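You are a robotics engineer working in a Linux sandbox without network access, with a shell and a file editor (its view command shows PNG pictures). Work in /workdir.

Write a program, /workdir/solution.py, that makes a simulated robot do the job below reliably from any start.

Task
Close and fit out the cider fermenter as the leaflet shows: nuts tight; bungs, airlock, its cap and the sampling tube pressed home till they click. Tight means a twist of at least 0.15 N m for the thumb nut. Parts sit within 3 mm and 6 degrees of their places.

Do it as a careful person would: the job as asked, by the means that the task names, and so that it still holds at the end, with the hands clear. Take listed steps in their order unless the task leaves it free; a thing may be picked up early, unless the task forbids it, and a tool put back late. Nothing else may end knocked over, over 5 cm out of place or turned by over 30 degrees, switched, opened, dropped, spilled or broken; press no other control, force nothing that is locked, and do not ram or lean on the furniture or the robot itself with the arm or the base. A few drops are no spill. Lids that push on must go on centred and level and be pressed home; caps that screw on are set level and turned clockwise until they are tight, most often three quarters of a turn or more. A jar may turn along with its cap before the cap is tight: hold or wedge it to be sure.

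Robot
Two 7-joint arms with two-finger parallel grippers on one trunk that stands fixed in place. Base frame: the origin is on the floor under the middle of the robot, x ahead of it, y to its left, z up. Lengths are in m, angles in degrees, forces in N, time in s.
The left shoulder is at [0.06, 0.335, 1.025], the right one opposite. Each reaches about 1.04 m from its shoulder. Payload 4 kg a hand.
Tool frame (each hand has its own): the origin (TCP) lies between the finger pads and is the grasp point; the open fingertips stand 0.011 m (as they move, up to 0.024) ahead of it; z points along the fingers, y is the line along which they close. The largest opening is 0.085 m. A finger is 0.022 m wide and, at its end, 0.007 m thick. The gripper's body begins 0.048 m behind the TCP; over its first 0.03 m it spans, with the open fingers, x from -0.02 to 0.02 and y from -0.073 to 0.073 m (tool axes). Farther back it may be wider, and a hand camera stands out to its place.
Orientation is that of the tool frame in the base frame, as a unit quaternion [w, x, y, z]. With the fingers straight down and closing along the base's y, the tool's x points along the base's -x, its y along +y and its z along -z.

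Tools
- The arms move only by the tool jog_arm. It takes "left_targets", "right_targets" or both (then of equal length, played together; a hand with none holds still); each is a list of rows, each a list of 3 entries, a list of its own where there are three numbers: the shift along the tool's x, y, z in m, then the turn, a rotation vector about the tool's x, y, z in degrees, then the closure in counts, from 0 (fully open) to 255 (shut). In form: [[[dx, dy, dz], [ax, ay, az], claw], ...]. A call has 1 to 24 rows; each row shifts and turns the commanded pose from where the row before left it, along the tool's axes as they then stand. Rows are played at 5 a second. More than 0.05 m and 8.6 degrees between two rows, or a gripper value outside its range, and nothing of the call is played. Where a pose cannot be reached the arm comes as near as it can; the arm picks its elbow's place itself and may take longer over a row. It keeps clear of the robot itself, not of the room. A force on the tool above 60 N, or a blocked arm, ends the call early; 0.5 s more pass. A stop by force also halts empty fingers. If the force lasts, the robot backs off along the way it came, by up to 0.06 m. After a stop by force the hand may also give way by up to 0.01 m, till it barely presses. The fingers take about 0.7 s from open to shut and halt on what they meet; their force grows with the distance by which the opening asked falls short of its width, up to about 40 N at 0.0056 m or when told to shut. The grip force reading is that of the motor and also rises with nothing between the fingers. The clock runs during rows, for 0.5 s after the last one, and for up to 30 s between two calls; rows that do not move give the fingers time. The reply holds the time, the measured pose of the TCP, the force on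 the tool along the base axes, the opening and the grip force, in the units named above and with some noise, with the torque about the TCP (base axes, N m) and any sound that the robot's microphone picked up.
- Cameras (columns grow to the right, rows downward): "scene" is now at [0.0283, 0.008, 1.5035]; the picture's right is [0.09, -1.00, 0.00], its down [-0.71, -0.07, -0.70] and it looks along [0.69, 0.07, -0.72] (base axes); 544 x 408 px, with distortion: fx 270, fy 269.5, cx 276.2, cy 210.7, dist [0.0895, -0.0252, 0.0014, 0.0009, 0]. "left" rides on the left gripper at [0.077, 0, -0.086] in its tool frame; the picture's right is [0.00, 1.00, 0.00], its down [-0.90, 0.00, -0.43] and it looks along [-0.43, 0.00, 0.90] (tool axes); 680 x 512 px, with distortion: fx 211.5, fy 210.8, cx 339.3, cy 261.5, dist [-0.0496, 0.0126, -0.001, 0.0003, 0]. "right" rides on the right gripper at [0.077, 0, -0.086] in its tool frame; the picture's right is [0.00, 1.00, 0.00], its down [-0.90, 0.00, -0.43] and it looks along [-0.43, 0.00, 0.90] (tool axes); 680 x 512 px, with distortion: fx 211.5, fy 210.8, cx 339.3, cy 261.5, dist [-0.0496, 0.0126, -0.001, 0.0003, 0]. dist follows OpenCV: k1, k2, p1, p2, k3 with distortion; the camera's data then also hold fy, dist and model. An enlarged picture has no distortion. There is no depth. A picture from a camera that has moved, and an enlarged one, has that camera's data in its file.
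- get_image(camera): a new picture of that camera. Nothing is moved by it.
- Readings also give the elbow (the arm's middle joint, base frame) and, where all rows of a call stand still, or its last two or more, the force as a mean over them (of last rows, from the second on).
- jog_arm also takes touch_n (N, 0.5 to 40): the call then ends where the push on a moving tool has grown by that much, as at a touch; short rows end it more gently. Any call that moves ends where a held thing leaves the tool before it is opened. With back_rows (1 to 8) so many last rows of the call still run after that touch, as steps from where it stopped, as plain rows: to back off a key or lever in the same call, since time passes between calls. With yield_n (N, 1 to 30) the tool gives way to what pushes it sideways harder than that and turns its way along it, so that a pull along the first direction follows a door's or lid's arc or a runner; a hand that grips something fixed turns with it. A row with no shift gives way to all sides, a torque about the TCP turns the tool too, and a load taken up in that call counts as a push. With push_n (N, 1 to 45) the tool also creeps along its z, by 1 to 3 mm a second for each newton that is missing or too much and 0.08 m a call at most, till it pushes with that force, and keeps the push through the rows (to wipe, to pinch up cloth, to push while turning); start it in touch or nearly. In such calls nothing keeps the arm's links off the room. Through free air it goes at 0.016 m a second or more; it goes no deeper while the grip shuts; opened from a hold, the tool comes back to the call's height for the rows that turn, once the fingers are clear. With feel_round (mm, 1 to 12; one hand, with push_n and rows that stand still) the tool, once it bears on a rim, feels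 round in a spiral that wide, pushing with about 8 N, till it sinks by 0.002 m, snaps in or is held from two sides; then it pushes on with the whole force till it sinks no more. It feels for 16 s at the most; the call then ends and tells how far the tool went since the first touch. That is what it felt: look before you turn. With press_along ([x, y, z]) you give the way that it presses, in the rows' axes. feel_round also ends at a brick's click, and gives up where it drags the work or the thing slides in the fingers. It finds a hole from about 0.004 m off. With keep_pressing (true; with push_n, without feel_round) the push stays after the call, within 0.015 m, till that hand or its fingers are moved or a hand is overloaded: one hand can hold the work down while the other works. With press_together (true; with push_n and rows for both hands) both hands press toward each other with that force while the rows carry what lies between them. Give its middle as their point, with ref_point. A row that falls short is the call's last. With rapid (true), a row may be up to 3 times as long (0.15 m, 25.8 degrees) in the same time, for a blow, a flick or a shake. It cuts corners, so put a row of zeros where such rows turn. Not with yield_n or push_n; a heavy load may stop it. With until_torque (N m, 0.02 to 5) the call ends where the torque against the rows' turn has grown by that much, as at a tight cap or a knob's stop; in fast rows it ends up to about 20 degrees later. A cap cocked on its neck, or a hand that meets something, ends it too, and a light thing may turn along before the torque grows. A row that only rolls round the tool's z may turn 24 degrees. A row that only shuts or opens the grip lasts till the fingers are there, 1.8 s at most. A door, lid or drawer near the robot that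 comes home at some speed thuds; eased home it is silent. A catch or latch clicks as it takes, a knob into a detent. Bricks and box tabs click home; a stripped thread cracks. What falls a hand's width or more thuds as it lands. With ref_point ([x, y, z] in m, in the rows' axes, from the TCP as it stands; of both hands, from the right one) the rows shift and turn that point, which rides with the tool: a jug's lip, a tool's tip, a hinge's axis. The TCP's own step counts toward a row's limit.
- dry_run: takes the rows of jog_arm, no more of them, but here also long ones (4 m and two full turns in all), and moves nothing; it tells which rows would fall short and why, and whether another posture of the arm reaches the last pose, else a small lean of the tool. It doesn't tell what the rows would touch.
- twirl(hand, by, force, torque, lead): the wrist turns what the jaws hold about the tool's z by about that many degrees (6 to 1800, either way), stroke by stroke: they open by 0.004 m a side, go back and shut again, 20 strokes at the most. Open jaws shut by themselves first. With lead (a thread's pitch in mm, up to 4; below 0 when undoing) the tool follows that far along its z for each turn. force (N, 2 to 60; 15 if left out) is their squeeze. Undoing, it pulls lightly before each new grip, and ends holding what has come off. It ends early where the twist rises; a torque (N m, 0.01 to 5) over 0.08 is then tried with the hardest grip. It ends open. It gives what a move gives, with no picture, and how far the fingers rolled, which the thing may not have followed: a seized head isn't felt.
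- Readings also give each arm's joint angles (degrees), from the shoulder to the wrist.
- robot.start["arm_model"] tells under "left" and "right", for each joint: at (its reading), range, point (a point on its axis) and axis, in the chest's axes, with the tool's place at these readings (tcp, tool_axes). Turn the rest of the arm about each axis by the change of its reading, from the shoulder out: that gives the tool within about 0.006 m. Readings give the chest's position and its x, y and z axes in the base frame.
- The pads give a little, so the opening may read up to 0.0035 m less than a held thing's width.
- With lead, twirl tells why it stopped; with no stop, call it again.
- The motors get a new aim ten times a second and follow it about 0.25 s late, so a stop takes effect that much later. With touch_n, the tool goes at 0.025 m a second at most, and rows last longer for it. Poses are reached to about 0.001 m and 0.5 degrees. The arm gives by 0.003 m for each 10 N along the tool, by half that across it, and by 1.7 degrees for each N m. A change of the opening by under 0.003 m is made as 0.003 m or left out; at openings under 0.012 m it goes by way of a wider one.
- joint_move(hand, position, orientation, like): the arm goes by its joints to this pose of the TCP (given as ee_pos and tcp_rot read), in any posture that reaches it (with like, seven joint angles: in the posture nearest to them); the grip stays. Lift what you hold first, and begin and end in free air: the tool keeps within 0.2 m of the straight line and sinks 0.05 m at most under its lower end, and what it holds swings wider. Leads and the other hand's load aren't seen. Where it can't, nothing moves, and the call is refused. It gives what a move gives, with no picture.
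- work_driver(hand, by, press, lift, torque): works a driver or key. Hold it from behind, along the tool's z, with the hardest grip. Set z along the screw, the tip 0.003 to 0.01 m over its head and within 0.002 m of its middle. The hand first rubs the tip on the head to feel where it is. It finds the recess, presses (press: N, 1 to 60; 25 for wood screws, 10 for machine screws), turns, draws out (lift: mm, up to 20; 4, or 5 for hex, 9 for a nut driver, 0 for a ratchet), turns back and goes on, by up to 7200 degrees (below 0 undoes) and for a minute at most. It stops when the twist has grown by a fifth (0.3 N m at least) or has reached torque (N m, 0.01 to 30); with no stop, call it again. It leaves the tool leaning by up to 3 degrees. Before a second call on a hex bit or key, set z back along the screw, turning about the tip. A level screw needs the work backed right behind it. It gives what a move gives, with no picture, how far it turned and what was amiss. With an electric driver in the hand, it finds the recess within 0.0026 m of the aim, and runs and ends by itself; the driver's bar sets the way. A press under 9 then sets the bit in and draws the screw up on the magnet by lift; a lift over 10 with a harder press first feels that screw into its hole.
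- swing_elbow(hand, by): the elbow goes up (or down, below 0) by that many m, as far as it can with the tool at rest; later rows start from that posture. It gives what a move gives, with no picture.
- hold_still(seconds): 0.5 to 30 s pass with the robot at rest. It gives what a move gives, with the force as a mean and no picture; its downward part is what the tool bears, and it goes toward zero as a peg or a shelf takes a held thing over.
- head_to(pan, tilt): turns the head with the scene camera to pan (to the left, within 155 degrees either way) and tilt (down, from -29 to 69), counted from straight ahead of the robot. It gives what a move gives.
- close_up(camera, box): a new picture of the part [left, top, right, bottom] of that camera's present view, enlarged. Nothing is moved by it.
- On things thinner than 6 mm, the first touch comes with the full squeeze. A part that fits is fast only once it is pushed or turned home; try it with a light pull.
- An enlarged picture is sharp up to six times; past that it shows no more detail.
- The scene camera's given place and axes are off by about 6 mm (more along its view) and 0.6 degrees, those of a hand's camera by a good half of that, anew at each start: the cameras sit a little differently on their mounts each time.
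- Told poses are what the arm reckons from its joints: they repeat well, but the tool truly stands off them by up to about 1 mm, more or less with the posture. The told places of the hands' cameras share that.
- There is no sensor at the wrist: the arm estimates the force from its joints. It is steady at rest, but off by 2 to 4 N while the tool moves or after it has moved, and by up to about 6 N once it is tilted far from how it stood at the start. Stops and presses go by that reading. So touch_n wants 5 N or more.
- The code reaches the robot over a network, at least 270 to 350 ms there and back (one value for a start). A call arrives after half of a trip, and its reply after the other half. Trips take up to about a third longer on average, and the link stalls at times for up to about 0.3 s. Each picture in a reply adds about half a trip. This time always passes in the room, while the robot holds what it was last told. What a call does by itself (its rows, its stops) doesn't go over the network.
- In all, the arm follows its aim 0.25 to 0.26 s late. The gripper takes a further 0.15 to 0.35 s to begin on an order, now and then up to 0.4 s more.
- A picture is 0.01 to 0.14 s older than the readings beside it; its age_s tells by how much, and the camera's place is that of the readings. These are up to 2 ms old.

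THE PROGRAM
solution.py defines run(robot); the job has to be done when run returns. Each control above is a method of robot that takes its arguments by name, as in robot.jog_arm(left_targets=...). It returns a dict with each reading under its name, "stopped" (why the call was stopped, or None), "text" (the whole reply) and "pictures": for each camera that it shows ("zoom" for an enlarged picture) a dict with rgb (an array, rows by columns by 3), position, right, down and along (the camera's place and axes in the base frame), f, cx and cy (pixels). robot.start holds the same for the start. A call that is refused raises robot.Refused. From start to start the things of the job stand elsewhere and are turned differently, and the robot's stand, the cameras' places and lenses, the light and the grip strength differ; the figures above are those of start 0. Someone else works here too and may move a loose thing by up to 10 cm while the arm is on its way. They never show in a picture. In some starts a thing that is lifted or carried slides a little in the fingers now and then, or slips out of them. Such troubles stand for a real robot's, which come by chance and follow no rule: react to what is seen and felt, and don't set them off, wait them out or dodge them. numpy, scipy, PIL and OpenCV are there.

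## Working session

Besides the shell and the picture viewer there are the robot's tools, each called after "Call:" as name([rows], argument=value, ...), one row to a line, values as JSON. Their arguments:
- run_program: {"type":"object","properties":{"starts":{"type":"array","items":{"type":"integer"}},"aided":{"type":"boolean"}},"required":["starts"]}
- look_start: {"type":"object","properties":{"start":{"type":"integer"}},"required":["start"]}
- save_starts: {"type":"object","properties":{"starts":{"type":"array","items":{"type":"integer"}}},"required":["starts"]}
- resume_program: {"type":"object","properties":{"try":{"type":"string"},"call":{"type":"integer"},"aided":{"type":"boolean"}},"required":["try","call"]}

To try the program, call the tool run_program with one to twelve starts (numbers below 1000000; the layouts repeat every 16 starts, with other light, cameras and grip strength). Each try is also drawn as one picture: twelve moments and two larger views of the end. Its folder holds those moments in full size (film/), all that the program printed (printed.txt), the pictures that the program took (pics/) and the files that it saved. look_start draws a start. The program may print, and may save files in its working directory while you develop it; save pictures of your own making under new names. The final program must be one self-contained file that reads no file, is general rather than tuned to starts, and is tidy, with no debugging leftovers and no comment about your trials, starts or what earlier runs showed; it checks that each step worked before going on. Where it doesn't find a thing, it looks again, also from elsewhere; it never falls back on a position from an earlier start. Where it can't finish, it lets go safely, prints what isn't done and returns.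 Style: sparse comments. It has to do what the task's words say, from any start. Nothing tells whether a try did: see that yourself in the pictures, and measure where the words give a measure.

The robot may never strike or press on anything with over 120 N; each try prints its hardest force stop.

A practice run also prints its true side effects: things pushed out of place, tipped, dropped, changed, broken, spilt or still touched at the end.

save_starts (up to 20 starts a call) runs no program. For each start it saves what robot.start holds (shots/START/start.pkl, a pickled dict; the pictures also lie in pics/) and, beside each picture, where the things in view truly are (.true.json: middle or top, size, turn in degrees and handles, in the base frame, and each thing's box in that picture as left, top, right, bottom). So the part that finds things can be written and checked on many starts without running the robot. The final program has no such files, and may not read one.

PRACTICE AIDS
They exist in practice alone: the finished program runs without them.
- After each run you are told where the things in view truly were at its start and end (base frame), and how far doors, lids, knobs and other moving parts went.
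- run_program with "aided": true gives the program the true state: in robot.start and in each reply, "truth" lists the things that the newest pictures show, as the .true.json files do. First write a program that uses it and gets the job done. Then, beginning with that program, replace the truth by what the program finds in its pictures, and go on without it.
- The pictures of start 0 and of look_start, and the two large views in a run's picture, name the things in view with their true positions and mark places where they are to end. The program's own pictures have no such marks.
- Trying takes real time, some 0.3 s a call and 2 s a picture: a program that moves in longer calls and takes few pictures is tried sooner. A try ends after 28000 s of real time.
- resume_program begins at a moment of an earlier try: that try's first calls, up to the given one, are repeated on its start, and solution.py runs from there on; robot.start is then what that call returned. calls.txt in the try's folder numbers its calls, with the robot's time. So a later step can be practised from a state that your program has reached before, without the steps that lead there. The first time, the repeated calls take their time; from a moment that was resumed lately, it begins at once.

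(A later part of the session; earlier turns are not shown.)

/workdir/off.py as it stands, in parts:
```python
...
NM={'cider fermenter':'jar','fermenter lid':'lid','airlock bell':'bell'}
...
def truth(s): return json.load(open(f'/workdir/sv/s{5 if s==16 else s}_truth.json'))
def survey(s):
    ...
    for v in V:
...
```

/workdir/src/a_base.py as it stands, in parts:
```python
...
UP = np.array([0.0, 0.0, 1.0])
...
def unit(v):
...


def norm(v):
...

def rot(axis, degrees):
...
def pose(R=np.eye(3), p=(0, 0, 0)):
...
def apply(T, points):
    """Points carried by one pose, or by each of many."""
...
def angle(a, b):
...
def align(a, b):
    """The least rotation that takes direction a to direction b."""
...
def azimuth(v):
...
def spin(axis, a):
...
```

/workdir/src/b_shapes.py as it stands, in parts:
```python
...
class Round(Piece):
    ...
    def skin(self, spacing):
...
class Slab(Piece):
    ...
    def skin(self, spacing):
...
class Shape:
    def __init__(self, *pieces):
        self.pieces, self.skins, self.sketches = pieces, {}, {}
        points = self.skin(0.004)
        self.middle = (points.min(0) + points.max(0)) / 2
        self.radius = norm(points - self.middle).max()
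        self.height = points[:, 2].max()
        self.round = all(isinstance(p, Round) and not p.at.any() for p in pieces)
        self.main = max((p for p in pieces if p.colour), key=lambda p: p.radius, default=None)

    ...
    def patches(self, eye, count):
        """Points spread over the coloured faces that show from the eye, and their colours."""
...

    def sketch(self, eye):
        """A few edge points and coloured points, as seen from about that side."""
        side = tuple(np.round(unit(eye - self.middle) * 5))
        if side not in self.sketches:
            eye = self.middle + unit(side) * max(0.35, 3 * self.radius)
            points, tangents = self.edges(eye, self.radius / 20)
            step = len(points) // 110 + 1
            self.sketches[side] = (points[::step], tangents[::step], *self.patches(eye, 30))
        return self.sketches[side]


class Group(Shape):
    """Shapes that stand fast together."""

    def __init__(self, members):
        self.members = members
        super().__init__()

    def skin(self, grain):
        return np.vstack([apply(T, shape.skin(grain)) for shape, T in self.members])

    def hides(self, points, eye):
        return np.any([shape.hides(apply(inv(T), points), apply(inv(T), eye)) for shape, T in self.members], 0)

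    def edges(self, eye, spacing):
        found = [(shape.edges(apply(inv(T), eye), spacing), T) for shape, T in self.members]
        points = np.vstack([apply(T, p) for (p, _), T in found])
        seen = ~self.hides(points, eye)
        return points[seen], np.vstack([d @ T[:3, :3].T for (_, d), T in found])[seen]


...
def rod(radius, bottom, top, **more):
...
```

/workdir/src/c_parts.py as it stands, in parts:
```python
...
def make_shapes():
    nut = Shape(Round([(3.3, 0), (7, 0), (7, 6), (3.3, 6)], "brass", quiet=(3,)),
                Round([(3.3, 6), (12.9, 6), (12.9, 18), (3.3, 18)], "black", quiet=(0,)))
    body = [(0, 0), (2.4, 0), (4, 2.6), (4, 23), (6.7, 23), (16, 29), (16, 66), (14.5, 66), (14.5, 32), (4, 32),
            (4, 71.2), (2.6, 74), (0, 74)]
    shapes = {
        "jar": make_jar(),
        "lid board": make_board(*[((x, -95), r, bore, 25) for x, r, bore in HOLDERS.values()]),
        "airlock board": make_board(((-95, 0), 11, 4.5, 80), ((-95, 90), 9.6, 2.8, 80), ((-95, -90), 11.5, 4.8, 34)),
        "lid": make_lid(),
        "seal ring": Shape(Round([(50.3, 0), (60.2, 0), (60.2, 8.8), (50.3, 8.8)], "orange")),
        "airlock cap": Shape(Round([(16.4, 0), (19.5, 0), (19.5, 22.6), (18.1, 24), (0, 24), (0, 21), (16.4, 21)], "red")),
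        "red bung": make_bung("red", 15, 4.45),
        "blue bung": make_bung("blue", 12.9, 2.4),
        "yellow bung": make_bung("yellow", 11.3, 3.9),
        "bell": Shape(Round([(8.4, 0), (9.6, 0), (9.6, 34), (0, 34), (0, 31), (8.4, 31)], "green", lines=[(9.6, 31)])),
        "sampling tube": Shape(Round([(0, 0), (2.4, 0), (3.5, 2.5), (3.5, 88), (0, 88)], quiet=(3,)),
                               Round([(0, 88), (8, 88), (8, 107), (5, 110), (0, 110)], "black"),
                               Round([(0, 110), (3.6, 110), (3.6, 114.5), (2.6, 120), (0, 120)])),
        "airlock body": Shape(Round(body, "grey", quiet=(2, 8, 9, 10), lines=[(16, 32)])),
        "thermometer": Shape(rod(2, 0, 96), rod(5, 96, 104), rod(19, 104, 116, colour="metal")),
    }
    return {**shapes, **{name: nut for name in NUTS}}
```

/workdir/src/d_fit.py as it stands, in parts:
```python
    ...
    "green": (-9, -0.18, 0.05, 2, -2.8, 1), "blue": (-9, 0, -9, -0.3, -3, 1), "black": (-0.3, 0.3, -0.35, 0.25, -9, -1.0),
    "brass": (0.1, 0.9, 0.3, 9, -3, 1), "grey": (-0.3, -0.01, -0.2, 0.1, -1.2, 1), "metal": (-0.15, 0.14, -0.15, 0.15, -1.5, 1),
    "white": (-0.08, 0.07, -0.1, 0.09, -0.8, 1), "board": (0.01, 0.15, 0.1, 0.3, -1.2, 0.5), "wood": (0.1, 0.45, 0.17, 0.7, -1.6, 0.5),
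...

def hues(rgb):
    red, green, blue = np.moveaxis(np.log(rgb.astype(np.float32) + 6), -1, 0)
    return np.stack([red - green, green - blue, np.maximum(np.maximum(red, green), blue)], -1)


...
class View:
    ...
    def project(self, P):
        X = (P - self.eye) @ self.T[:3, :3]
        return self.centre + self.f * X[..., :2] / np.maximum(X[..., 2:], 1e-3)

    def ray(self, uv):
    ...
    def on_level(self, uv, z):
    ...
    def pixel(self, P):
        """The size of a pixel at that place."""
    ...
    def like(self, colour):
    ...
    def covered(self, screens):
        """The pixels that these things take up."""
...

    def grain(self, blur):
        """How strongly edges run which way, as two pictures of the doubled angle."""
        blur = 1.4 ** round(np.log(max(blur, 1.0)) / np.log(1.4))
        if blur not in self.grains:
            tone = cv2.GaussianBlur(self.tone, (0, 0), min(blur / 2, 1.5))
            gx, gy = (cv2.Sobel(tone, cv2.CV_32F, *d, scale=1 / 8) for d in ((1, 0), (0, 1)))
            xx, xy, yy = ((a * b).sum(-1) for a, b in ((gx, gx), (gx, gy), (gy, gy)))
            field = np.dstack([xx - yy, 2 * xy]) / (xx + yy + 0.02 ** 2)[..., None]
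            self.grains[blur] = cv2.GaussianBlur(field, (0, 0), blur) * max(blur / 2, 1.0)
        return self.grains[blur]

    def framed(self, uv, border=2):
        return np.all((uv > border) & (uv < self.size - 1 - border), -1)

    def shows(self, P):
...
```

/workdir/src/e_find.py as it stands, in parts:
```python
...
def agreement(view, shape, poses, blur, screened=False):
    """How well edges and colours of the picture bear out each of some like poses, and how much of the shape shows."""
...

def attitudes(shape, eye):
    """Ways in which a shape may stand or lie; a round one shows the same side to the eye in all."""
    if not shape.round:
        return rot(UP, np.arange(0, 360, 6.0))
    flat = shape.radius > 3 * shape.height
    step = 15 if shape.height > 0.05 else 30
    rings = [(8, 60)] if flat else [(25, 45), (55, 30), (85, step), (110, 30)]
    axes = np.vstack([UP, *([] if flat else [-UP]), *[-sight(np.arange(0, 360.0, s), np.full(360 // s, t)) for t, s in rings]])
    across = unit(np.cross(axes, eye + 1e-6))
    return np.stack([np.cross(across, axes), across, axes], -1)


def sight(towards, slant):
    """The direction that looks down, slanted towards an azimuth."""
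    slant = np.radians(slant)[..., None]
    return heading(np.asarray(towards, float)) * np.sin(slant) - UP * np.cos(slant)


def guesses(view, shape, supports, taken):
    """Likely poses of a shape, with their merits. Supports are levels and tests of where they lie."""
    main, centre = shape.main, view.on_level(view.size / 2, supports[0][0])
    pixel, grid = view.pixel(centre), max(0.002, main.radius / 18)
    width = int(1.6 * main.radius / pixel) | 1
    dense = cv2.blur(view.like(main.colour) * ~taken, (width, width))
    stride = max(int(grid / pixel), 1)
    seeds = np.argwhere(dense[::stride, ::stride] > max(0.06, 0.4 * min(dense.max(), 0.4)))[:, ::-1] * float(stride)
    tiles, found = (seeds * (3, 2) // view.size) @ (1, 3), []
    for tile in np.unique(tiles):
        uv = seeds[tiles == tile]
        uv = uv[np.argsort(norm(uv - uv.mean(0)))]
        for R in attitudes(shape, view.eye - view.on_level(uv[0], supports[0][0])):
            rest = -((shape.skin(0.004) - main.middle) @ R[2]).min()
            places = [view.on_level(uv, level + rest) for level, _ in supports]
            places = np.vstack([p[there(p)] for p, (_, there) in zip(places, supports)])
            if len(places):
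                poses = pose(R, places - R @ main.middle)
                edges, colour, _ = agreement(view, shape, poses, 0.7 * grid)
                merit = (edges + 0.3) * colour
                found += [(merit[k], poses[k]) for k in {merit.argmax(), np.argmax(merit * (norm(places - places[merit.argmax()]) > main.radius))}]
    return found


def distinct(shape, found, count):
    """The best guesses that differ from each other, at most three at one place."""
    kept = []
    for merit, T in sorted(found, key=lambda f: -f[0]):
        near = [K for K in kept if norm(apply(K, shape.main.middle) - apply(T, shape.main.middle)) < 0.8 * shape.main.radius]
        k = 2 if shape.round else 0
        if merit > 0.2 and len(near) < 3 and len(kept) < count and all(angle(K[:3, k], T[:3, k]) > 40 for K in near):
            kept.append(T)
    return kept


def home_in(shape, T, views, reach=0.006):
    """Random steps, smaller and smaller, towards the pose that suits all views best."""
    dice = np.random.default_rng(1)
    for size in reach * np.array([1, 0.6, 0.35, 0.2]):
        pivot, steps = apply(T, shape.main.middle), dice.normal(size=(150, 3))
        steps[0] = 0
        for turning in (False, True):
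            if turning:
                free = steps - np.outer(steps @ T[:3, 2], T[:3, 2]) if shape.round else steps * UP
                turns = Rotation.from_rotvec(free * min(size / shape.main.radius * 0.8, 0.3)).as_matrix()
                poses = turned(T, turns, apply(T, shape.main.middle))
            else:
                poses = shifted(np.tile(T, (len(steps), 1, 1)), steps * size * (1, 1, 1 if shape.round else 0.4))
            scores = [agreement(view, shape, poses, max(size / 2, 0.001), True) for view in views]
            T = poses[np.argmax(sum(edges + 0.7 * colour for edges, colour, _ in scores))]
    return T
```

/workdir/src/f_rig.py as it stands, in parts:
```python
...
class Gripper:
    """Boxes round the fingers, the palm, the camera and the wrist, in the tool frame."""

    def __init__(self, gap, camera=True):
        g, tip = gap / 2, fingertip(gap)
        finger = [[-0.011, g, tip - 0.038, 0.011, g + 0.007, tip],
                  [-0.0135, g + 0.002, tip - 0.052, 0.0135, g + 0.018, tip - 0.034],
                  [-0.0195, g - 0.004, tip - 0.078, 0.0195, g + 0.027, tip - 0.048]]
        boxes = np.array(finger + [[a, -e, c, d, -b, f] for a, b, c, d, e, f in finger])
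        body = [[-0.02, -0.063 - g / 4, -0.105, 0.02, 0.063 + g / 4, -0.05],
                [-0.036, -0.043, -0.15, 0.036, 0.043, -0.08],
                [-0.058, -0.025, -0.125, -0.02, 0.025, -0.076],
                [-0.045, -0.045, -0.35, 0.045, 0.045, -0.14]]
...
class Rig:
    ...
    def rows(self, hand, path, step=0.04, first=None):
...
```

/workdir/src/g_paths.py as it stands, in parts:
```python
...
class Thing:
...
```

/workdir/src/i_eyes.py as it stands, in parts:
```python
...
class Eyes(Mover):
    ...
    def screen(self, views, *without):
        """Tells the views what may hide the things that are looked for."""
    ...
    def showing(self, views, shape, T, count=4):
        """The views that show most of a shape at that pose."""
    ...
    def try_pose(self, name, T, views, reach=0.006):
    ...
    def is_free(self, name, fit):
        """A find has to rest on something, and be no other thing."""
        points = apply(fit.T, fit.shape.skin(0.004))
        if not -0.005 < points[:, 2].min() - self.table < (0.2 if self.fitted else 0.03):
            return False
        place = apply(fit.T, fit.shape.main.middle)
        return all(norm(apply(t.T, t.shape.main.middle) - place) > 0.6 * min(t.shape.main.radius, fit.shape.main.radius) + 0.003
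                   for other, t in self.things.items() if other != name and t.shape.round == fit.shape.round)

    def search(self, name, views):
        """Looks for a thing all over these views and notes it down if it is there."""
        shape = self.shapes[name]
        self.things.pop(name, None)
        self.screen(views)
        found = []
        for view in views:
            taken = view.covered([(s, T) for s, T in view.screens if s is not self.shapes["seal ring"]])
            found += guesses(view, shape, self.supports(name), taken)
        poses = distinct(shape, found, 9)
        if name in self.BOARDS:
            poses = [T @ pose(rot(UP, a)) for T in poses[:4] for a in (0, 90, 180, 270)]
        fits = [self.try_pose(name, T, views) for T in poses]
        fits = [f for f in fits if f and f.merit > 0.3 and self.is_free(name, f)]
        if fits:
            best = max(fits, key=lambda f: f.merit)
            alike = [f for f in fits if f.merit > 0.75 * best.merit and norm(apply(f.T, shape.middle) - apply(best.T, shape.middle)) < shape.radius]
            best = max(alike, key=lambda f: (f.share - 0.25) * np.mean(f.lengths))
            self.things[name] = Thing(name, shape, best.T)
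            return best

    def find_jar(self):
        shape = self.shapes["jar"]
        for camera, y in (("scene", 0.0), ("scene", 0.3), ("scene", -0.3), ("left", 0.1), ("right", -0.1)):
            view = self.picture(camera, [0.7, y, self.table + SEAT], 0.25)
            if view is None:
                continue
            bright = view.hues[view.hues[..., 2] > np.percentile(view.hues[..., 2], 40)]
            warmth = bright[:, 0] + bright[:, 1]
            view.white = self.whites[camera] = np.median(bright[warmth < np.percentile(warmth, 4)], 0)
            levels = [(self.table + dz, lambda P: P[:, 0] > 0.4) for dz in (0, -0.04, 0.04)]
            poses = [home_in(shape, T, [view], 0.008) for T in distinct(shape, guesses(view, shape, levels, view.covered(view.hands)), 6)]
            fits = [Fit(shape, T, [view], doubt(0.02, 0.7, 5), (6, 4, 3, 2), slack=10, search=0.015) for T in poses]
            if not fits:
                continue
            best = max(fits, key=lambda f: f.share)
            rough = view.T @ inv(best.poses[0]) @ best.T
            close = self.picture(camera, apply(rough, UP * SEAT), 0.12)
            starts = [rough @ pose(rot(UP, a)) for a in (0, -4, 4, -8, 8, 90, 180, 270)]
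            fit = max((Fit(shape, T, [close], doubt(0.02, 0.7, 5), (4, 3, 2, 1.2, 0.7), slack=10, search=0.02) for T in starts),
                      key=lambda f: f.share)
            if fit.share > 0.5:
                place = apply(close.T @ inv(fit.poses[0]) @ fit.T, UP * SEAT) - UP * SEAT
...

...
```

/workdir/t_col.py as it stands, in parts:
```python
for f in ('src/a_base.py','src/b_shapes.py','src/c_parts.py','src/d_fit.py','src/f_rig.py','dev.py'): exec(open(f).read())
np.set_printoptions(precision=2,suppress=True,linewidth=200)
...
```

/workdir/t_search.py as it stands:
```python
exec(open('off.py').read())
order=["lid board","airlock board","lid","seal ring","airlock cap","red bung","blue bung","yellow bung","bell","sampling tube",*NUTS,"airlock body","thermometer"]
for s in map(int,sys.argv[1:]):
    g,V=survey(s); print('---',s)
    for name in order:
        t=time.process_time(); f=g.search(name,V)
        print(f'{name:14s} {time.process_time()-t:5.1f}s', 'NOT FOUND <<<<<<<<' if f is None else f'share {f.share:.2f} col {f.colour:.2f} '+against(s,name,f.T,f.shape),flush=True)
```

View /tmp/m.png

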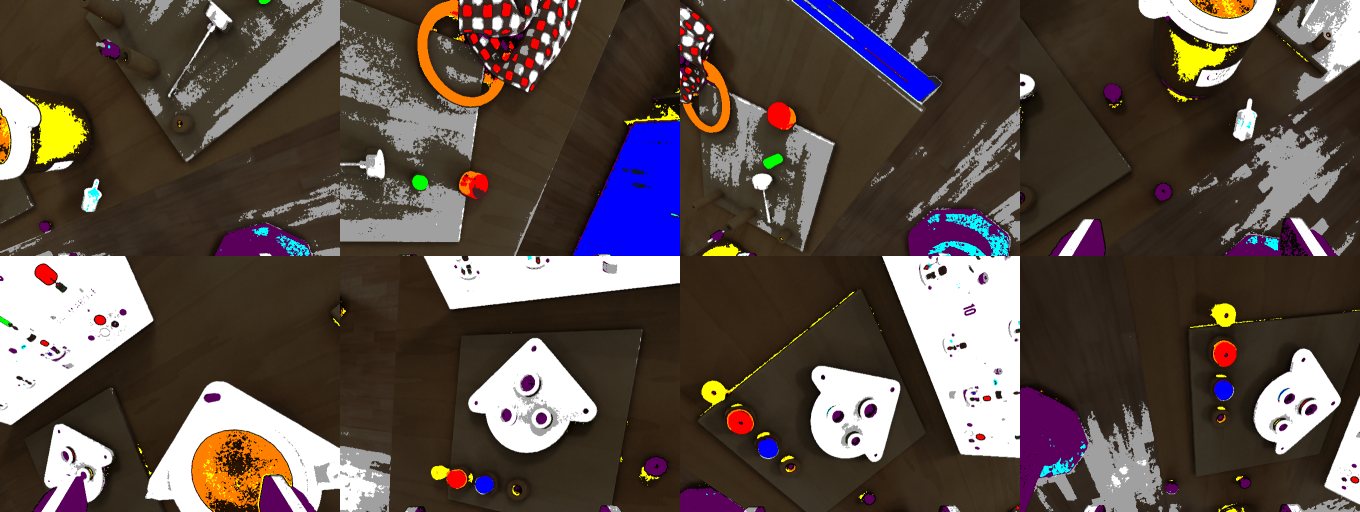

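```bash
cd /workdir && python3 - <<'E'
s=open('src/b_shapes.py').read()
old=s[s.index("    def sketch(self, eye):"):s.index("class Group")]
new='''    def sketch(self, eye):
        """A few edge points and coloured points, as seen from about that side."""
        R = spin(2, np.arctan2(eye[1], eye[0]) * self.round)
        side = tuple(np.round(unit((eye - self.middle) @ R) * (10 if self.round else 5)))
        if side not in self.sketches:
            eye = self.middle + unit(side) * max(0.35, 3 * self.radius)
            points, tangents = self.edges(eye, self.radius / 20)
            step = len(points) // 90 + 1
            self.sketches[side] = (points[::step], tangents[::step], *self.patches(eye, 24))
        *vectors, colours = self.sketches[side]
        return (*[v @ R.T for v in vectors], colours)


'''
s=s.replace(old,new); open('src/b_shapes.py','w').write(s)

s=open('src/d_fit.py').read()
s=s.replace('''"grey": (-0.3, -0.01, -0.2, 0.1, -1.2, 1), "metal": (-0.15, 0.14, -0.15, 0.15, -1.5, 1),''','''"pale": (-0.3, 0.07, -0.2, 0.09, -1.3, 1),''')
s=s.replace('''    def framed(self, uv, border=2):
        return np.all((uv > border) & (uv < self.size - 1 - border), -1)
''','''    def framed(self, uv):
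        u, v = uv[..., 0], uv[..., 1]
        return (u > 2) & (v > 2) & (u < self.size[0] - 3) & (v < self.size[1] - 3)

    def laid_flat(self, image, z, cell):
        """The image as a map of the table top at that level; rows run along x."""
        K = np.array([[self.f, 0, self.centre[0]], [0, self.f, self.centre[1]], [0, 0, 1]])
        H = K @ self.T[:3, :3].T @ np.column_stack([[0, cell, 0], [cell, 0, 0], [*MAP_CORNER, z] - self.eye])
        return cv2.warpPerspective(image, H, tuple((MAP_SIZE / cell).astype(int)[::-1]), flags=cv2.WARP_INVERSE_MAP)
''')
s=s.replace('''def hues(rgb):''','''MAP_CORNER, MAP_SIZE = np.array([0.42, -0.75]), np.array([0.75, 1.5])


def hues(rgb):''').replace('}\n\n\nMAP_CORNER','}\nMAP_CORNER')
s=s.replace('''        X = (P - self.eye) @ self.T[:3, :3]
        return self.centre + self.f * X[..., :2] / np.maximum(X[..., 2:], 1e-3)
''','''        x, y, z = self.T[:3, :3].T @ np.reshape(P, (-1, 3)).T - (self.eye @ self.T[:3, :3])[:, None]
        z = self.f / np.maximum(z, 1e-3)
        return np.stack([x * z + self.centre[0], y * z + self.centre[1]], -1).reshape(np.shape(P)[:-1] + (2,))
''')
open('src/d_fit.py','w').write(s)
s=open('src/c_parts.py').read()
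s=s.replace('"grey"','"pale"').replace('colour="metal"','colour="pale"'); open('src/c_parts.py','w').write(s)

s=open('src/e_find.py').read()
old=s[s.index("def attitudes("):s.index("def sight(")]
new='''def attitudes(shape):
    """Ways in which a shape may stand or lie."""
    if not shape.round:
        return rot(UP, np.arange(0, 360, 6.0))
    flat = shape.radius > 3 * shape.height
    step = 15 if shape.height > 0.05 else 30
    rings = [(8, 60)] if flat else [(25, 45), (55, 30), (85, step), (110, 30)]
    axes = [UP, *([] if flat else [-UP]), *[-sight(np.arange(0, 360.0, s), np.full(360 // s, t)) for t, s in rings]]
    return np.array([align(UP, axis) for axis in np.vstack(axes)])


'''
s=s.replace(old,new)
old=s[s.index("def guesses("):s.index("def distinct(")]
new='''def spots(views, shape, supports, count):
    """Places where a patch of the shape's colour and size shows in all views that look there."""
    main = shape.main
    cell = max(0.003, main.radius / 10)
    r = np.hypot(*np.mgrid[-20:21, -20:21]) * cell / main.radius
    hollow = shape.round and shape.radius > 3 * shape.height
    inner, outer = (np.abs(r - 0.9) < 0.1, np.abs(r - 0.5) < 0.2) if hollow else (r < 0.6, np.abs(r - 1.5) < 0.35)
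    kernel = (inner / inner.sum() - 0.8 * outer / outer.sum()).astype(np.float32)
    images = []
    for view in views:
        free = ~view.covered([(s, T) for s, T in view.screens if s.radius < 3 * s.height or not s.round])
        images.append(np.dstack([view.like(main.colour) * free, free]).astype(np.float32))
    rests = -((shape.skin(0.004) - main.middle) @ attitudes(shape)[:, 2].T).min(0)
    found = []
    for level, there in supports:
        for z in level + np.unique(np.round(rests / 0.008)) * 0.008:
            votes = sum(view.laid_flat(image, z, cell) for view, image in zip(views, images))
            merit = cv2.filter2D(votes[..., 0] / (votes[..., 1] + 0.7), -1, kernel)
            peaks = np.argwhere((merit == cv2.dilate(merit, np.ones((7, 7)))) & (merit > 0.1))
            places = np.column_stack([MAP_CORNER + peaks * cell, np.full(len(peaks), z)])
            found += [(merit[i, j], p) for (i, j), p, ok in zip(peaks, places, there(places)) if ok]
    kept = []
    for _, place in sorted(found, key=lambda f: -f[0]):
        if len(kept) < count and all(norm((place - p)[:2]) > 0.9 * main.radius for p in kept):
            kept.append(place)
    return kept


def guesses(views, shape, spot, supports):
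    """Likely poses of a shape near a spot, with their merits. Supports are levels and tests of where they lie."""
    main, found = shape.main, []
    steps = np.linspace(-1, 1, 9 if shape.round else 13) * main.radius * (0.6 if main.radius < 0.03 else 0.3)
    grid = np.stack(np.meshgrid(steps, steps, [0.0]), -1).reshape(-1, 3) + spot * (1, 1, 0)
    for R in attitudes(shape):
        rest = -((shape.skin(0.004) - main.middle) @ R[2]).min()
        places = [grid + UP * (level + rest) for level, there in supports if there(grid).any() and abs(level + rest - spot[2]) < 0.05]
        if places:
            poses = pose(R, np.vstack(places) - R @ main.middle)
            edges, colour, _ = np.mean([np.broadcast_arrays(*agreement(v, shape, poses, 0.8 * (steps[1] - steps[0]))) for v in views], 0)
            merit = (edges + 0.3) * colour
            found.append((merit.max(), poses[merit.argmax()]))
    return found


'''
s=s.replace(old,new)
old=s[s.index("def distinct("):s.index("def home_in(")]
new='''def distinct(shape, found, count):
    """The best guesses that differ in their attitudes."""
    kept, k = [], 2 if shape.round else 0
    for merit, T in sorted(found, key=lambda f: -f[0]):
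        if merit > 0.08 and len(kept) < count and all(angle(K[:3, k], T[:3, k]) > 40 for K in kept):
            kept.append(T)
    return kept


'''
s=s.replace(old,new); open('src/e_find.py','w').write(s)

s=open('src/f_rig.py').read()
s=s.replace('''    """Boxes round the fingers, the palm, the camera and the wrist, in the tool frame."""
''','''    """Boxes round the fingers, the palm, the camera and the wrist, in the tool frame."""

    round, radius, height = False, 0.2, 0.35
'''); open('src/f_rig.py','w').write(s)

s=open('src/i_eyes.py').read()
old=s[s.index("    def search(self"):s.index("    def find_jar")]
new='''    def search(self, name, views):
        """Looks for a thing all over these views and notes it down if it is there."""
        shape, supports, best = self.shapes[name], self.supports(name), None
        self.things.pop(name, None)
        self.screen(views)
        for spot in spots(views, shape, supports, 8):
            near = self.showing(views, shape, pose(p=spot - shape.main.middle), 3)
            poses = distinct(shape, guesses(near, shape, spot, supports), 3) if near else []
            if name in self.BOARDS:
                poses = [T @ pose(rot(UP, a)) for T in poses[:1] for a in (0, 90, 180, 270)]
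            fits = [f for f in (self.try_pose(name, T, views) for T in poses) if f and f.merit > 0.25 and self.is_free(name, f)]
            if fits:
                top = max(f.merit for f in fits)
                fit = max((f for f in fits if f.merit > 0.75 * top), key=lambda f: (f.share - 0.25) * np.mean(f.lengths))
                best = fit if best is None or fit.merit > best.merit else best
            if best and best.merit > 0.5:
                break
        if best:
            self.things[name] = Thing(name, shape, best.T)
        return best

'''
s=s.replace(old,new)
s=s.replace('''            poses = [home_in(shape, T, [view], 0.008) for T in distinct(shape, guesses(view, shape, levels, view.covered(view.hands)), 6)]
''','''            poses = [home_in(shape, T, [view], 0.008) for spot in spots([view], shape, levels[:1], 4)
                     for T in distinct(shape, guesses([view], shape, spot, levels), 2)]
''')
open('src/i_eyes.py','w').write(s)
E
OMP_NUM_THREADS=1 timeout 550 python3 t_search.py 0 1
```

```text
--- 0
lid board        6.3s share 0.64 col 0.49 no truth
airlock board    4.1s share 0.56 col 0.69 no truth
lid              7.5s NOT FOUND <<<<<<<<
seal ring        1.8s share 0.61 col 0.49 err [ 3.  -0.1 -3. ] tilt 8/8  <<<<<<<<
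airlock cap      2.2s share 0.69 col 0.67 err [ 2.1 -0.1 -3.2] tilt 28/27
red bung         0.9s share 0.73 col 0.80 err [ 0.   2.  -0.8] tilt 0/0
blue bung        1.4s share 0.69 col 0.71 err [-0.4  2.6 -0.5] tilt 4/0
yellow bung      1.6s share 0.62 col 0.90 err [ 0.3  1.9 -0.3] tilt 1/0
bell             1.5s share 0.54 col 0.56 err [ 1.5  0.3 -3.9] tilt 180/0  <<<<<<<<
sampling tube    5.7s share 0.28 col 1.00 err [-312.   608.4  -16.9] tilt 34/0  <<<<<<<<
first nut        1.3s share 0.69 col 0.65 err [ 0.7  2.2 -1.8] tilt 4/0
second nut       1.1s share 0.78 col 0.66 err [ 1.   1.9 -2.4] tilt 1/0
airlock body     5.2s share 0.67 col 0.79 err [ 1.2  1.2 -1.3] tilt 90/90
thermometer      6.9s share 0.53 col 0.40 err [ 1.4  0.5 -1.2] tilt 83/81
--- 1
lid board        6.2s share 0.69 col 0.56 no truth
airlock board    4.1s share 0.48 col 0.69 no truth
lid              6.4s NOT FOUND <<<<<<<<
seal ring        1.7s share 0.71 col 0.48 err [ 1.3  0.2 -1. ] tilt 0/0
airlock cap      1.4s share 0.77 col 0.86 err [ 0.2  0.2 -0.1] tilt 1/0
red bung         1.0s share 0.75 col 0.75 err [-0.2  0.   0.3] tilt 1/0
blue bung        1.3s share 0.71 col 0.65 err [-0.4 -0.5  0.8] tilt 2/0
yellow bung      1.2s share 0.66 col 0.93 err [-0.1  0.1  0.9] tilt 0/0
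bell             1.0s share 0.52 col 0.53 err [-0.1  0.2 -1.4] tilt 180/0  <<<<<<<<
sampling tube    5.5s share 0.29 col 0.86 err [202.5 972.9 -27.6] tilt 61/0  <<<<<<<<
first nut        1.4s share 0.70 col 0.68 err [-0.2 -0.2 -0.6] tilt 3/0
second nut       1.1s share 0.76 col 0.70 err [ 0.1  0.2 -0.8] tilt 0/0
airlock body     2.9s share 0.62 col 0.82 err [ 0.4  0.3 -0.5] tilt 91/90
thermometer      6.7s NOT FOUND <<<<<<<<
```

```bash
cd /workdir && cat > t_dbg.py <<'E'
exec(open('off.py').read())
s=int(sys.argv[1]); g,V=survey(s)
import os
if os.path.exists(f'/tmp/th{s}.pkl'):
    for n,T in pickle.load(open(f'/tmp/th{s}.pkl','rb')).items(): g.things[n]=Thing(n,g.shapes[n],T)
for name in sys.argv[2:]:
    shape,sup=g.shapes[name],g.supports(name); g.things.pop(name,None); g.screen(V)
    tn={v:k for k,v in NM.items()}.get(name,name)
    print(name,[(t['centre'],t['tilt'],t['yaw']) for t in truth(s) if t['name']==tn or 'nut' in name and 'nut' in t['name']])
    for spot in spots(V,shape,sup,8):
        near=g.showing(V,shape,pose(p=spot-shape.main.middle),3); G=guesses(near,shape,spot,sup)
        print(' spot',spot,len(near),round(max([m for m,_ in G],default=0),2))
        for T in distinct(shape,G,3):
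            f=g.try_pose(name,T,V)
            if f: print('     ',apply(T,shape.middle),apply(f.T,shape.middle),'tilt %.0f az %.0f sh %.2f col %.2f'%(angle(f.T[:3,2],UP),azimuth(f.T[:3,0 if not shape.round else 2]),f.share,f.colour),np.round(f.shares,2),g.is_free(name,f))
E
echo "    pickle.dump({n:t.T for n,t in g.things.items()},open(f'/tmp/th{s}.pkl','wb'))" >> t_search.py
OMP_NUM_THREADS=1 python3 t_dbg.py 1 lid "sampling tube" thermometer | cut -c1-170
```

```text
lid [([0.762, 0.312, 0.771], 0, -100.0)]
 spot [0.7539 0.3108 0.7532] 3 1.19
      [0.7638 0.3108 0.7715] [0.762  0.3127 0.7716] tilt 0 az -100 sh 0.82 col 0.79 [0.79 0.87 0.8  0.81 0.84 0.86] True
      [0.7441 0.3059 0.7715] [0.7408 0.3055 0.769 ] tilt 1 az 142 sh 0.24 col 0.66 [0.24 0.15 0.27 0.3  0.24 0.18] True
      [0.7441 0.3255 0.7715] [0.7454 0.3275 0.77  ] tilt 1 az 16 sh 0.26 col 0.67 [0.29 0.26 0.21 0.25 0.29 0.24] True
 spot [1.029  0.1634 0.7702] 3 0.37
      [0.9995 0.1929 0.7545] [1.0009 0.1945 0.7581] tilt 1 az -147 sh 0.15 col 0.71 [0.16 0.18 0.11 0.14 0.16] True
      [0.9995 0.1929 0.7545] [0.9909 0.202  0.7478] tilt 0 az 124 sh 0.19 col 0.71 [0.12 0.16 0.21 0.22 0.31] True
      [0.9995 0.1831 0.7715] [1.002  0.1986 0.7662] tilt 0 az 11 sh 0.07 col 0.70 [0.08 0.08 0.05 0.08 0.08] True
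 spot [0.9995 0.4188 0.7702] 3 0.38
      [1.0142 0.3893 0.7545] [1.0198 0.3797 0.7481] tilt 0 az 41 sh 0.15 col 0.91 [0.11 0.19] True
      [1.0142 0.3893 0.7545] [1.0164 0.386  0.7486] tilt 0 az 121 sh 0.12 col 0.88 [0.1  0.13] True
      [1.024  0.3943 0.7715] [1.0281 0.3942 0.7716] tilt 1 az -64 sh 0.11 col 0.88 [0.12 0.09] True
 spot [ 0.6459 -0.1901  0.7702] 3 0.08
      [ 0.6263 -0.2147  0.7715] [ 0.6367 -0.2127  0.7658] tilt 1 az 38 sh 0.08 col 0.14 [0.09 0.09 0.11 0.09 0.03 0.06] True
sampling tube [([0.726, -0.209, 0.81], 0, -100.0)]
 spot [ 0.543  -0.048   0.7482] 3 0.35
      [ 0.5605 -0.0144  0.7486] [ 0.5409 -0.0448  0.7851] tilt 168 az -107 sh 0.15 col 0.78 [0.13 0.11 0.12 0.4 ] False
      [ 0.5216 -0.0184  0.7485] [ 0.5213 -0.0172  0.7485] tilt 87 az -57 sh 0.09 col 0.87 [0.16 0.1  0.04 0.07] True
      [ 0.5785 -0.0359  0.7487] [ 0.5747 -0.053   0.7726] tilt 120 az 171 sh 0.13 col 0.83 [0.1  0.17 0.17 0.09] True
 spot [0.513  0.225  0.7482] 3 0.42
      [0.5505 0.2129 0.7487] [0.5504 0.2129 0.7494] tilt 87 az 164 sh 0.24 col 0.80 [0.25 0.24 0.26 0.22] True
      [0.503  0.2585 0.7486] [0.5045 0.2575 0.7419] tilt 77 az -77 sh 0.21 col 0.77 [0.16 0.26 0.19 0.22] False
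      [0.511  0.2229 0.8002] [0.5098 0.2469 0.7764] tilt 134 az -88 sh 0.18 col 0.72 [0.12 0.21 0.15 0.23] False
 spot [0.957  0.318  0.7642] 3 0.18
      [0.9591 0.322  0.8002] [0.94   0.3153 0.7986] tilt 145 az 12 sh 0.13 col 0.47 [0.09 0.14 0.24 0.02] True
      [0.9428 0.2883 0.7636] [0.9428 0.2943 0.7431] tilt 100 az 68 sh 0.35 col 0.06 [0.25 0.22 0.34 0.52] False
      [0.9531 0.3555 0.7486] [0.9501 0.3545 0.7518] tilt 92 az -68 sh 0.06 col 0.31 [0.06 0.04 0.07 0.12] True
 spot [0.924  0.729  0.7962] 1 0.17
      [0.9302 0.763  0.7763] [0.9285 0.7639 0.7824] tilt 61 az -83 sh 0.29 col 0.86 [0.29] True
      [0.9302 0.7052 0.7763] [0.9334 0.7157 0.7638] tilt 35 az 90 sh 0.22 col 0.22 [0.22] False
      [0.954  0.7229 0.7767] [0.9493 0.7289 0.7707] tilt 45 az -164 sh 0.09 col 0.34 [0.09] False
 spot [0.9    0.669  0.8362] 1 0.16
      [0.9138 0.6512 0.7956] [0.9184 0.6622 0.7892] tilt 26 az 136 sh 0.18 col 0.36 [0.18] False
      [0.9082 0.6936 0.7955] [0.9217 0.7238 0.8261] tilt 78 az -99 sh 0.36 col 0.28 [0.36] False
 spot [0.906  0.681  0.8282] 1 0.11
      [0.9157 0.6988 0.7956] [0.9337 0.6836 0.7981] tilt 33 az 158 sh 0.34 col 0.39 [0.34] True
      [0.902  0.6645 0.7955] [0.9352 0.6971 0.7962] tilt 31 az -167 sh 0.34 col 0.35 [0.34] True
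 spot [0.999  0.345  0.8362] 2 0.1
      [0.9813 0.3293 0.7955] [0.9842 0.3453 0.7917] tilt 17 az 12 sh 0.25 col 0.21 [0.29 0.22] False
      [1.0115 0.3368 0.7956] [1.0136 0.3413 0.7917] tilt 23 az 161 sh 0.20 col 0.17 [0.18 0.22] True
 spot [0.459  0.213  0.8362] 2 0.19
      [0.4454 0.2165 0.7955] [0.4469 0.2034 0.7898] tilt 14 az -21 sh 0.17 col 0.54 [0.08 0.24] False
      [0.4349 0.1772 0.7766] [0.4337 0.1775 0.7692] tilt 31 az 56 sh 0.14 col 0.50 [0.11 0.12 0.19] False
      [0.4646 0.1932 0.7956] [0.4337 0.1965 0.8031] tilt 33 az 8 sh 0.13 col 0.62 [0.19 0.02 0.21] True
thermometer [([0.805, -0.183, 0.756], 86, 105.0)]
 spot [ 0.678  -0.168   0.7562] 3 0.43
      [ 0.7358 -0.165   0.7551] [ 0.7348 -0.168   0.748 ] tilt 81 az 173 sh 0.27 col 0.64 [0.2  0.29 0.33 0.23] True
      [ 0.7087 -0.2106  0.7551] [ 0.7088 -0.2087  0.7574] tilt 77 az 133 sh 0.14 col 0.89 [0.2  0.14 0.15 0.07] True
      [ 0.6369 -0.1516  0.7551] [ 0.6397 -0.1463  0.7531] tilt 90 az -18 sh 0.15 col 0.71 [0.21 0.1  0.12 0.18] False
 spot [ 0.42   -0.471   0.8042] 1 0.52
      [ 0.42   -0.5196  0.7749] [ 0.4227 -0.5195  0.7766] tilt 52 az 90 sh 0.13 col 0.78 [0.13] True
      [ 0.414  -0.4344  0.7749] [ 0.4126 -0.4227  0.7636] tilt 67 az -99 sh 0.20 col 0.67 [0.2] True
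      [ 0.408  -0.4102  0.7779] [ 0.4087 -0.3976  0.7656] tilt 105 az -85 sh 0.19 col 0.59 [0.19] False
 spot [0.699  0.315  0.7562] 3 0.56
      [0.705  0.2781 0.7779] [0.6754 0.3006 0.805 ] tilt 132 az 43 sh 0.08 col 0.97 [0.1  0.06 0.1  0.06] True
      [0.749  0.3016 0.7551] [0.7387 0.3063 0.7452] tilt 55 az 167 sh 0.14 col 0.97 [0.13 0.13 0.16 0.16] False
      [0.7214 0.377  0.7551] [0.7204 0.3704 0.7533] tilt 74 az -108 sh 0.10 col 0.99 [0.14 0.09 0.08 0.1 ] True
 spot [0.741  0.237  0.7562] 3 0.58
      [0.6931 0.2689 0.7551] [0.6921 0.2678 0.7539] tilt 74 az -27 sh 0.11 col 0.95 [0.1  0.12 0.09 0.13] True
      [0.791  0.2564 0.7551] [0.7905 0.2591 0.7597] tilt 83 az -165 sh 0.09 col 0.99 [0.15 0.09 0.07 0.05] True
      [0.7107 0.2858 0.7751] [0.7024 0.2631 0.7517] tilt 55 az -32 sh 0.13 col 0.92 [0.13 0.04 0.06 0.29] False
 spot [0.768  0.393  0.7562] 3 0.54
      [0.718  0.3796 0.7551] [0.7121 0.3812 0.7561] tilt 76 az 8 sh 0.16 col 0.94 [0.19 0.21 0.08 0.17] True
      [0.7576 0.331  0.7551] [0.7573 0.3258 0.7666] tilt 93 az 71 sh 0.06 col 0.96 [0.06 0.07 0.04 0.08] True
      [0.8046 0.3474 0.7551] [0.8089 0.3506 0.7509] tilt 79 az 142 sh 0.10 col 0.90 [0.11 0.07 0.12 0.12] True
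 spot [1.095  0.081  0.7562] 3 0.23
      [1.033  0.1064 0.7551] [1.0245 0.1165 0.7552] tilt 84 az -18 sh 0.21 col 0.77 [0.13 0.21 0.28 0.24] True
      [1.1279 0.1159 0.7551] [1.1307 0.113  0.7599] tilt 90 az -156 sh 0.07 col 0.99 [0.05 0.08] True
      [1.083  0.09   0.7982] [1.0543 0.0923 0.7807] tilt 150 az 31 sh 0.06 col 0.68 [0.09 0.05 0.04] False
 spot [0.933  0.24   0.7562] 3 0.49
      [0.945  0.3038 0.7551] [0.9488 0.3166 0.7464] tilt 86 az -86 sh 0.21 col 0.84 [0.21 0.21 0.17 0.23] False
      [0.9205 0.2096 0.7779] [0.8951 0.2419 0.7872] tilt 107 az 18 sh 0.09 col 0.87 [0.09 0.03 0.1  0.15] True
      [0.9849 0.252  0.7779] [0.9845 0.2443 0.7806] tilt 113 az 170 sh 0.18 col 0.89 [0.14 0.16 0.19 0.28] True
 spot [0.828  0.3    0.7562] 3 0.54
      [0.7961 0.2611 0.7551] [0.7936 0.2616 0.7556] tilt 89 az 54 sh 0.10 col 0.95 [0.13 0.09 0.08 0.13] True
      [0.822  0.3518 0.7551] [0.8578 0.3428 0.7506] tilt 76 az -132 sh 0.14 col 0.87 [0.21 0.17 0.08 0.12] False
      [0.775  0.2956 0.7551] [0.7714 0.2886 0.7717] tilt 95 az 16 sh 0.10 col 0.96 [0.11 0.14 0.06 0.09] True
```

```bash
cd /workdir && cat > t_crop.py <<'E'
exec(open('off.py').read())
name,col,size=sys.argv[1],sys.argv[2],float(sys.argv[3]); rows=[]
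for s in map(int,sys.argv[4:]):
    g,V=survey(s); t=[t for t in truth(s) if t['name']==name][0]; c=np.array(t['centre'])+UP*(0.04 if 'tube' in name else 0)
    g.screen(V); W=[v for v in V if v.shows(c[None])[0]][:4]; row=[]
    for v in W:
        r=size/v.pixel(c); u=v.project(c); M=np.array([[r/42,0,u[0]-r],[0,r/42,u[1]-r]])
        a=cv2.warpAffine(v.rgb[:,:,::-1],M,(84,84),flags=cv2.WARP_INVERSE_MAP|cv2.INTER_LINEAR)
        b=cv2.warpAffine((v.like(col)*255).astype(np.uint8),M,(84,84),flags=cv2.WARP_INVERSE_MAP|cv2.INTER_LINEAR)
        row+= [a,np.dstack([b]*3)]
    row+=[np.zeros((84,84,3),np.uint8)]*(8-len(row)); rows.append(np.hstack(row))
h=len(rows)//2
cv2.imwrite('/tmp/m.png',np.hstack([np.vstack(rows[:h]),np.vstack(rows[h:])]))
E
OMP_NUM_THREADS=1 python3 t_crop.py thermometer pale 0.065 0 1 2 3 4 5 7 9 11 12 13 14; cp /tmp/m.png /tmp/m1.png;  OMP_NUM_THREADS=1 python3 t_crop.py "sampling tube" black 0.03 0 1 2 3 4 5; python3 -c "
import cv2,numpy as np
cv2.imwrite('/tmp/m.png',np.vstack([cv2.imread('/tmp/m1.png'),cv2.imread('/tmp/m.png')]))"
```

```text
(no output)
```

View /tmp/m.png

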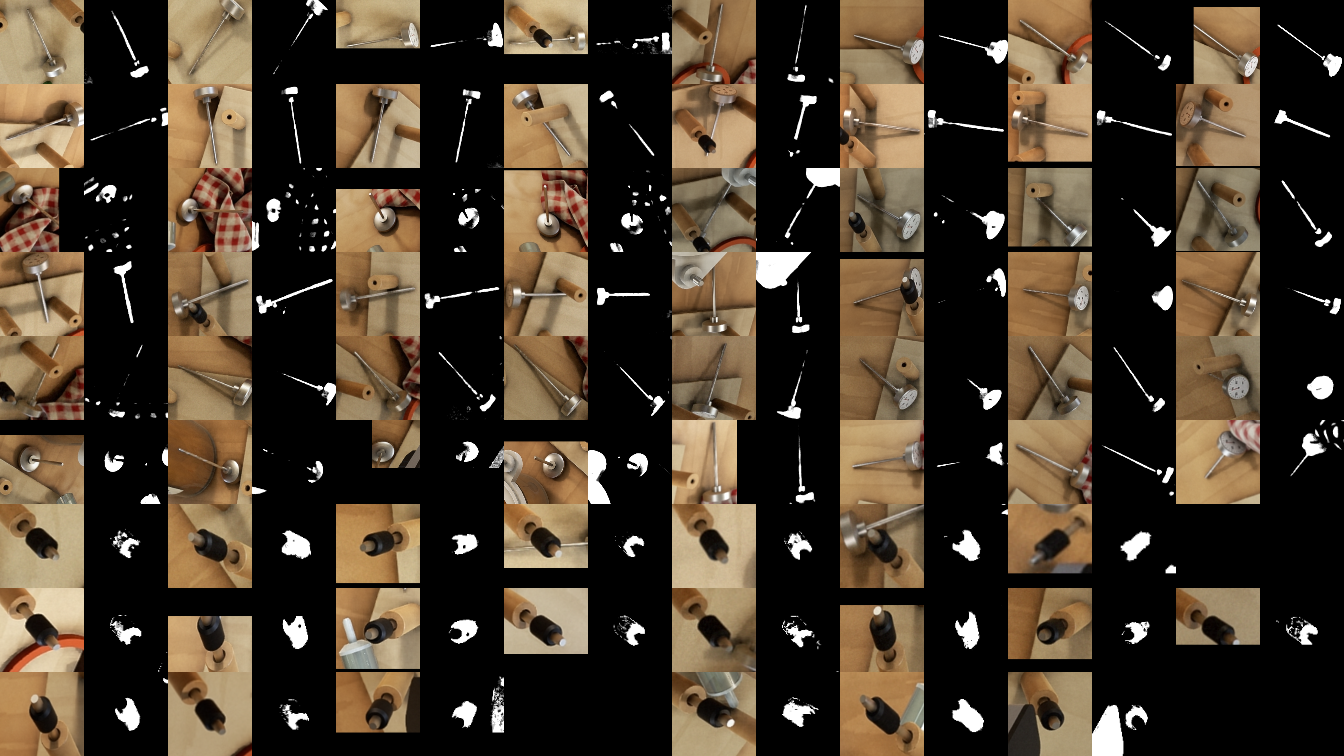

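```bash
cd /workdir && python3 - <<'E'
s=open('src/c_parts.py').read()
s=s.replace('Shape(rod(2, 0, 96), rod(5, 96, 104), rod(19, 104, 116, colour="pale"))','Shape(rod(2, 0, 96, colour="pale"), rod(5, 96, 104), rod(19, 104, 116, colour="pale"))')
open('src/c_parts.py','w').write(s)
s=open('src/b_shapes.py').read()
s=s.replace("key=lambda p: p.radius, default=None)","key=lambda p: p.mask.shape[1] * p.CELL, default=None)")
open('src/b_shapes.py','w').write(s)
s=open('src/d_fit.py').read()
s=s.replace('''    def grain(self, blur):''','''    def patches(self, mask, level, area):
        """The convex hulls of the parts of a mask that are larger than that area, in square metres."""
        hulls = np.zeros(mask.shape, np.uint8)
        for contour in cv2.findContours(mask.astype(np.uint8), cv2.RETR_EXTERNAL, cv2.CHAIN_APPROX_SIMPLE)[0]:
            if cv2.contourArea(contour) > 200 and cv2.contourArea(self.on_level(contour[:, 0], level)[:, :2].astype(np.float32)) > area:
                cv2.fillConvexPoly(hulls, cv2.convexHull(contour), 1)
        return hulls > 0

    def grain(self, blur):''')
open('src/d_fit.py','w').write(s)
s=open('src/e_find.py').read()
s=s.replace('''        images.append(np.dstack''','''        if shape.round:
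            free &= ~view.patches(ndimage.binary_opening(free & (view.like("white") > 0.5), iterations=2), supports[0][0], 0.005)
        images.append(np.dstack''')
open('src/e_find.py','w').write(s)
s=open('src/i_eyes.py').read()
s=s.replace("if other != name and t.shape.round == fit.shape.round)","if other not in (name, *self.BOARDS) and t.shape.round == fit.shape.round)")
open('src/i_eyes.py','w').write(s)
E
OMP_NUM_THREADS=1 timeout 550 python3 t_search.py 1 | grep -E "<<<|---|tube|therm"; OMP_NUM_THREADS=1 python3 t_dbg.py 1 "sampling tube" | cut -c1-170 | grep -E "spot|tube"
```

```text
--- 1
bell             1.7s share 0.52 col 0.53 err [-0.1  0.2 -1.4] tilt 180/0  <<<<<<<<
sampling tube    5.0s share 0.29 col 0.86 err [202.5 972.9 -27.6] tilt 61/0  <<<<<<<<
thermometer      5.2s NOT FOUND <<<<<<<<
sampling tube [([0.726, -0.209, 0.81], 0, -100.0)]
 spot [ 0.726  -0.21    0.8462] 3 0.23
 spot [0.924  0.729  0.7962] 1 0.17
 spot [0.9    0.669  0.8362] 1 0.16
 spot [0.906  0.681  0.8282] 1 0.11
 spot [0.459  0.213  0.8362] 2 0.19
 spot [0.435  0.183  0.8362] 3 0.14
 spot [0.42   0.468  0.7962] 2 0.26
 spot [0.42   0.381  0.8282] 2 0.22
```

```bash
cd /workdir && OMP_NUM_THREADS=1 python3 t_dbg.py 1 "sampling tube" | cut -c1-170 | head -6;  OMP_NUM_THREADS=1 python3 t_dbg.py 1 thermometer | cut -c1-170 | head -14
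```

```text
sampling tube [([0.726, -0.209, 0.81], 0, -100.0)]
 spot [ 0.726  -0.21    0.8462] 3 0.23
      [ 0.7261 -0.208   0.8102] [ 0.7301 -0.2035  0.8117] tilt 9 az -128 sh 0.31 col 0.36 [0.25 0.36 0.3  0.35] True
 spot [0.924  0.729  0.7962] 1 0.17
      [0.9302 0.763  0.7763] [0.9285 0.7639 0.7824] tilt 61 az -83 sh 0.29 col 0.86 [0.29] True
      [0.9302 0.7052 0.7763] [0.9334 0.7157 0.7638] tilt 35 az 90 sh 0.22 col 0.22 [0.22] False
thermometer [([0.805, -0.183, 0.756], 86, 105.0)]
 spot [ 0.42   -0.471   0.8042] 1 0.42
      [ 0.361  -0.4456  0.7551] [ 0.3448 -0.4418  0.7463] tilt 87 az -13 sh 0.19 col 0.65 [0.19] False
      [ 0.417  -0.5226  0.7749] [ 0.4186 -0.514   0.7716] tilt 41 az 86 sh 0.19 col 0.55 [0.19] False
      [ 0.411  -0.4102  0.7779] [ 0.4075 -0.3939  0.7643] tilt 89 az -81 sh 0.26 col 0.35 [0.26] True
 spot [0.42   0.399  0.8442] 1 0.36
      [0.4107 0.4239 0.7751] [0.4231 0.4256 0.7834] tilt 64 az -68 sh 0.15 col 0.39 [0.18 0.11] True
      [0.401  0.387  0.7936] [0.3912 0.3763 0.7763] tilt 24 az 6 sh 0.16 col 0.49 [0.16] False
      [0.4077 0.3561 0.7751] [0.4089 0.3545 0.7708] tilt 38 az 70 sh 0.20 col 0.44 [0.28 0.09] False
 spot [0.954  0.153  0.7482] 3 0.44
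      [0.9989 0.1819 0.7551] [1.0042 0.1879 0.754 ] tilt 87 az -149 sh 0.13 col 0.68 [0.09 0.14 0.11 0.18] True
      [0.9989 0.1301 0.7551] [1.0014 0.1324 0.7688] tilt 75 az 147 sh 0.10 col 0.79 [0.05 0.17 0.14 0.02] True
      [0.9286 0.209  0.7551] [0.9222 0.2063 0.766 ] tilt 98 az -63 sh 0.12 col 0.51 [0.1  0.1  0.16 0.13] True
 spot [0.936  0.24   0.7482] 3 0.29
```

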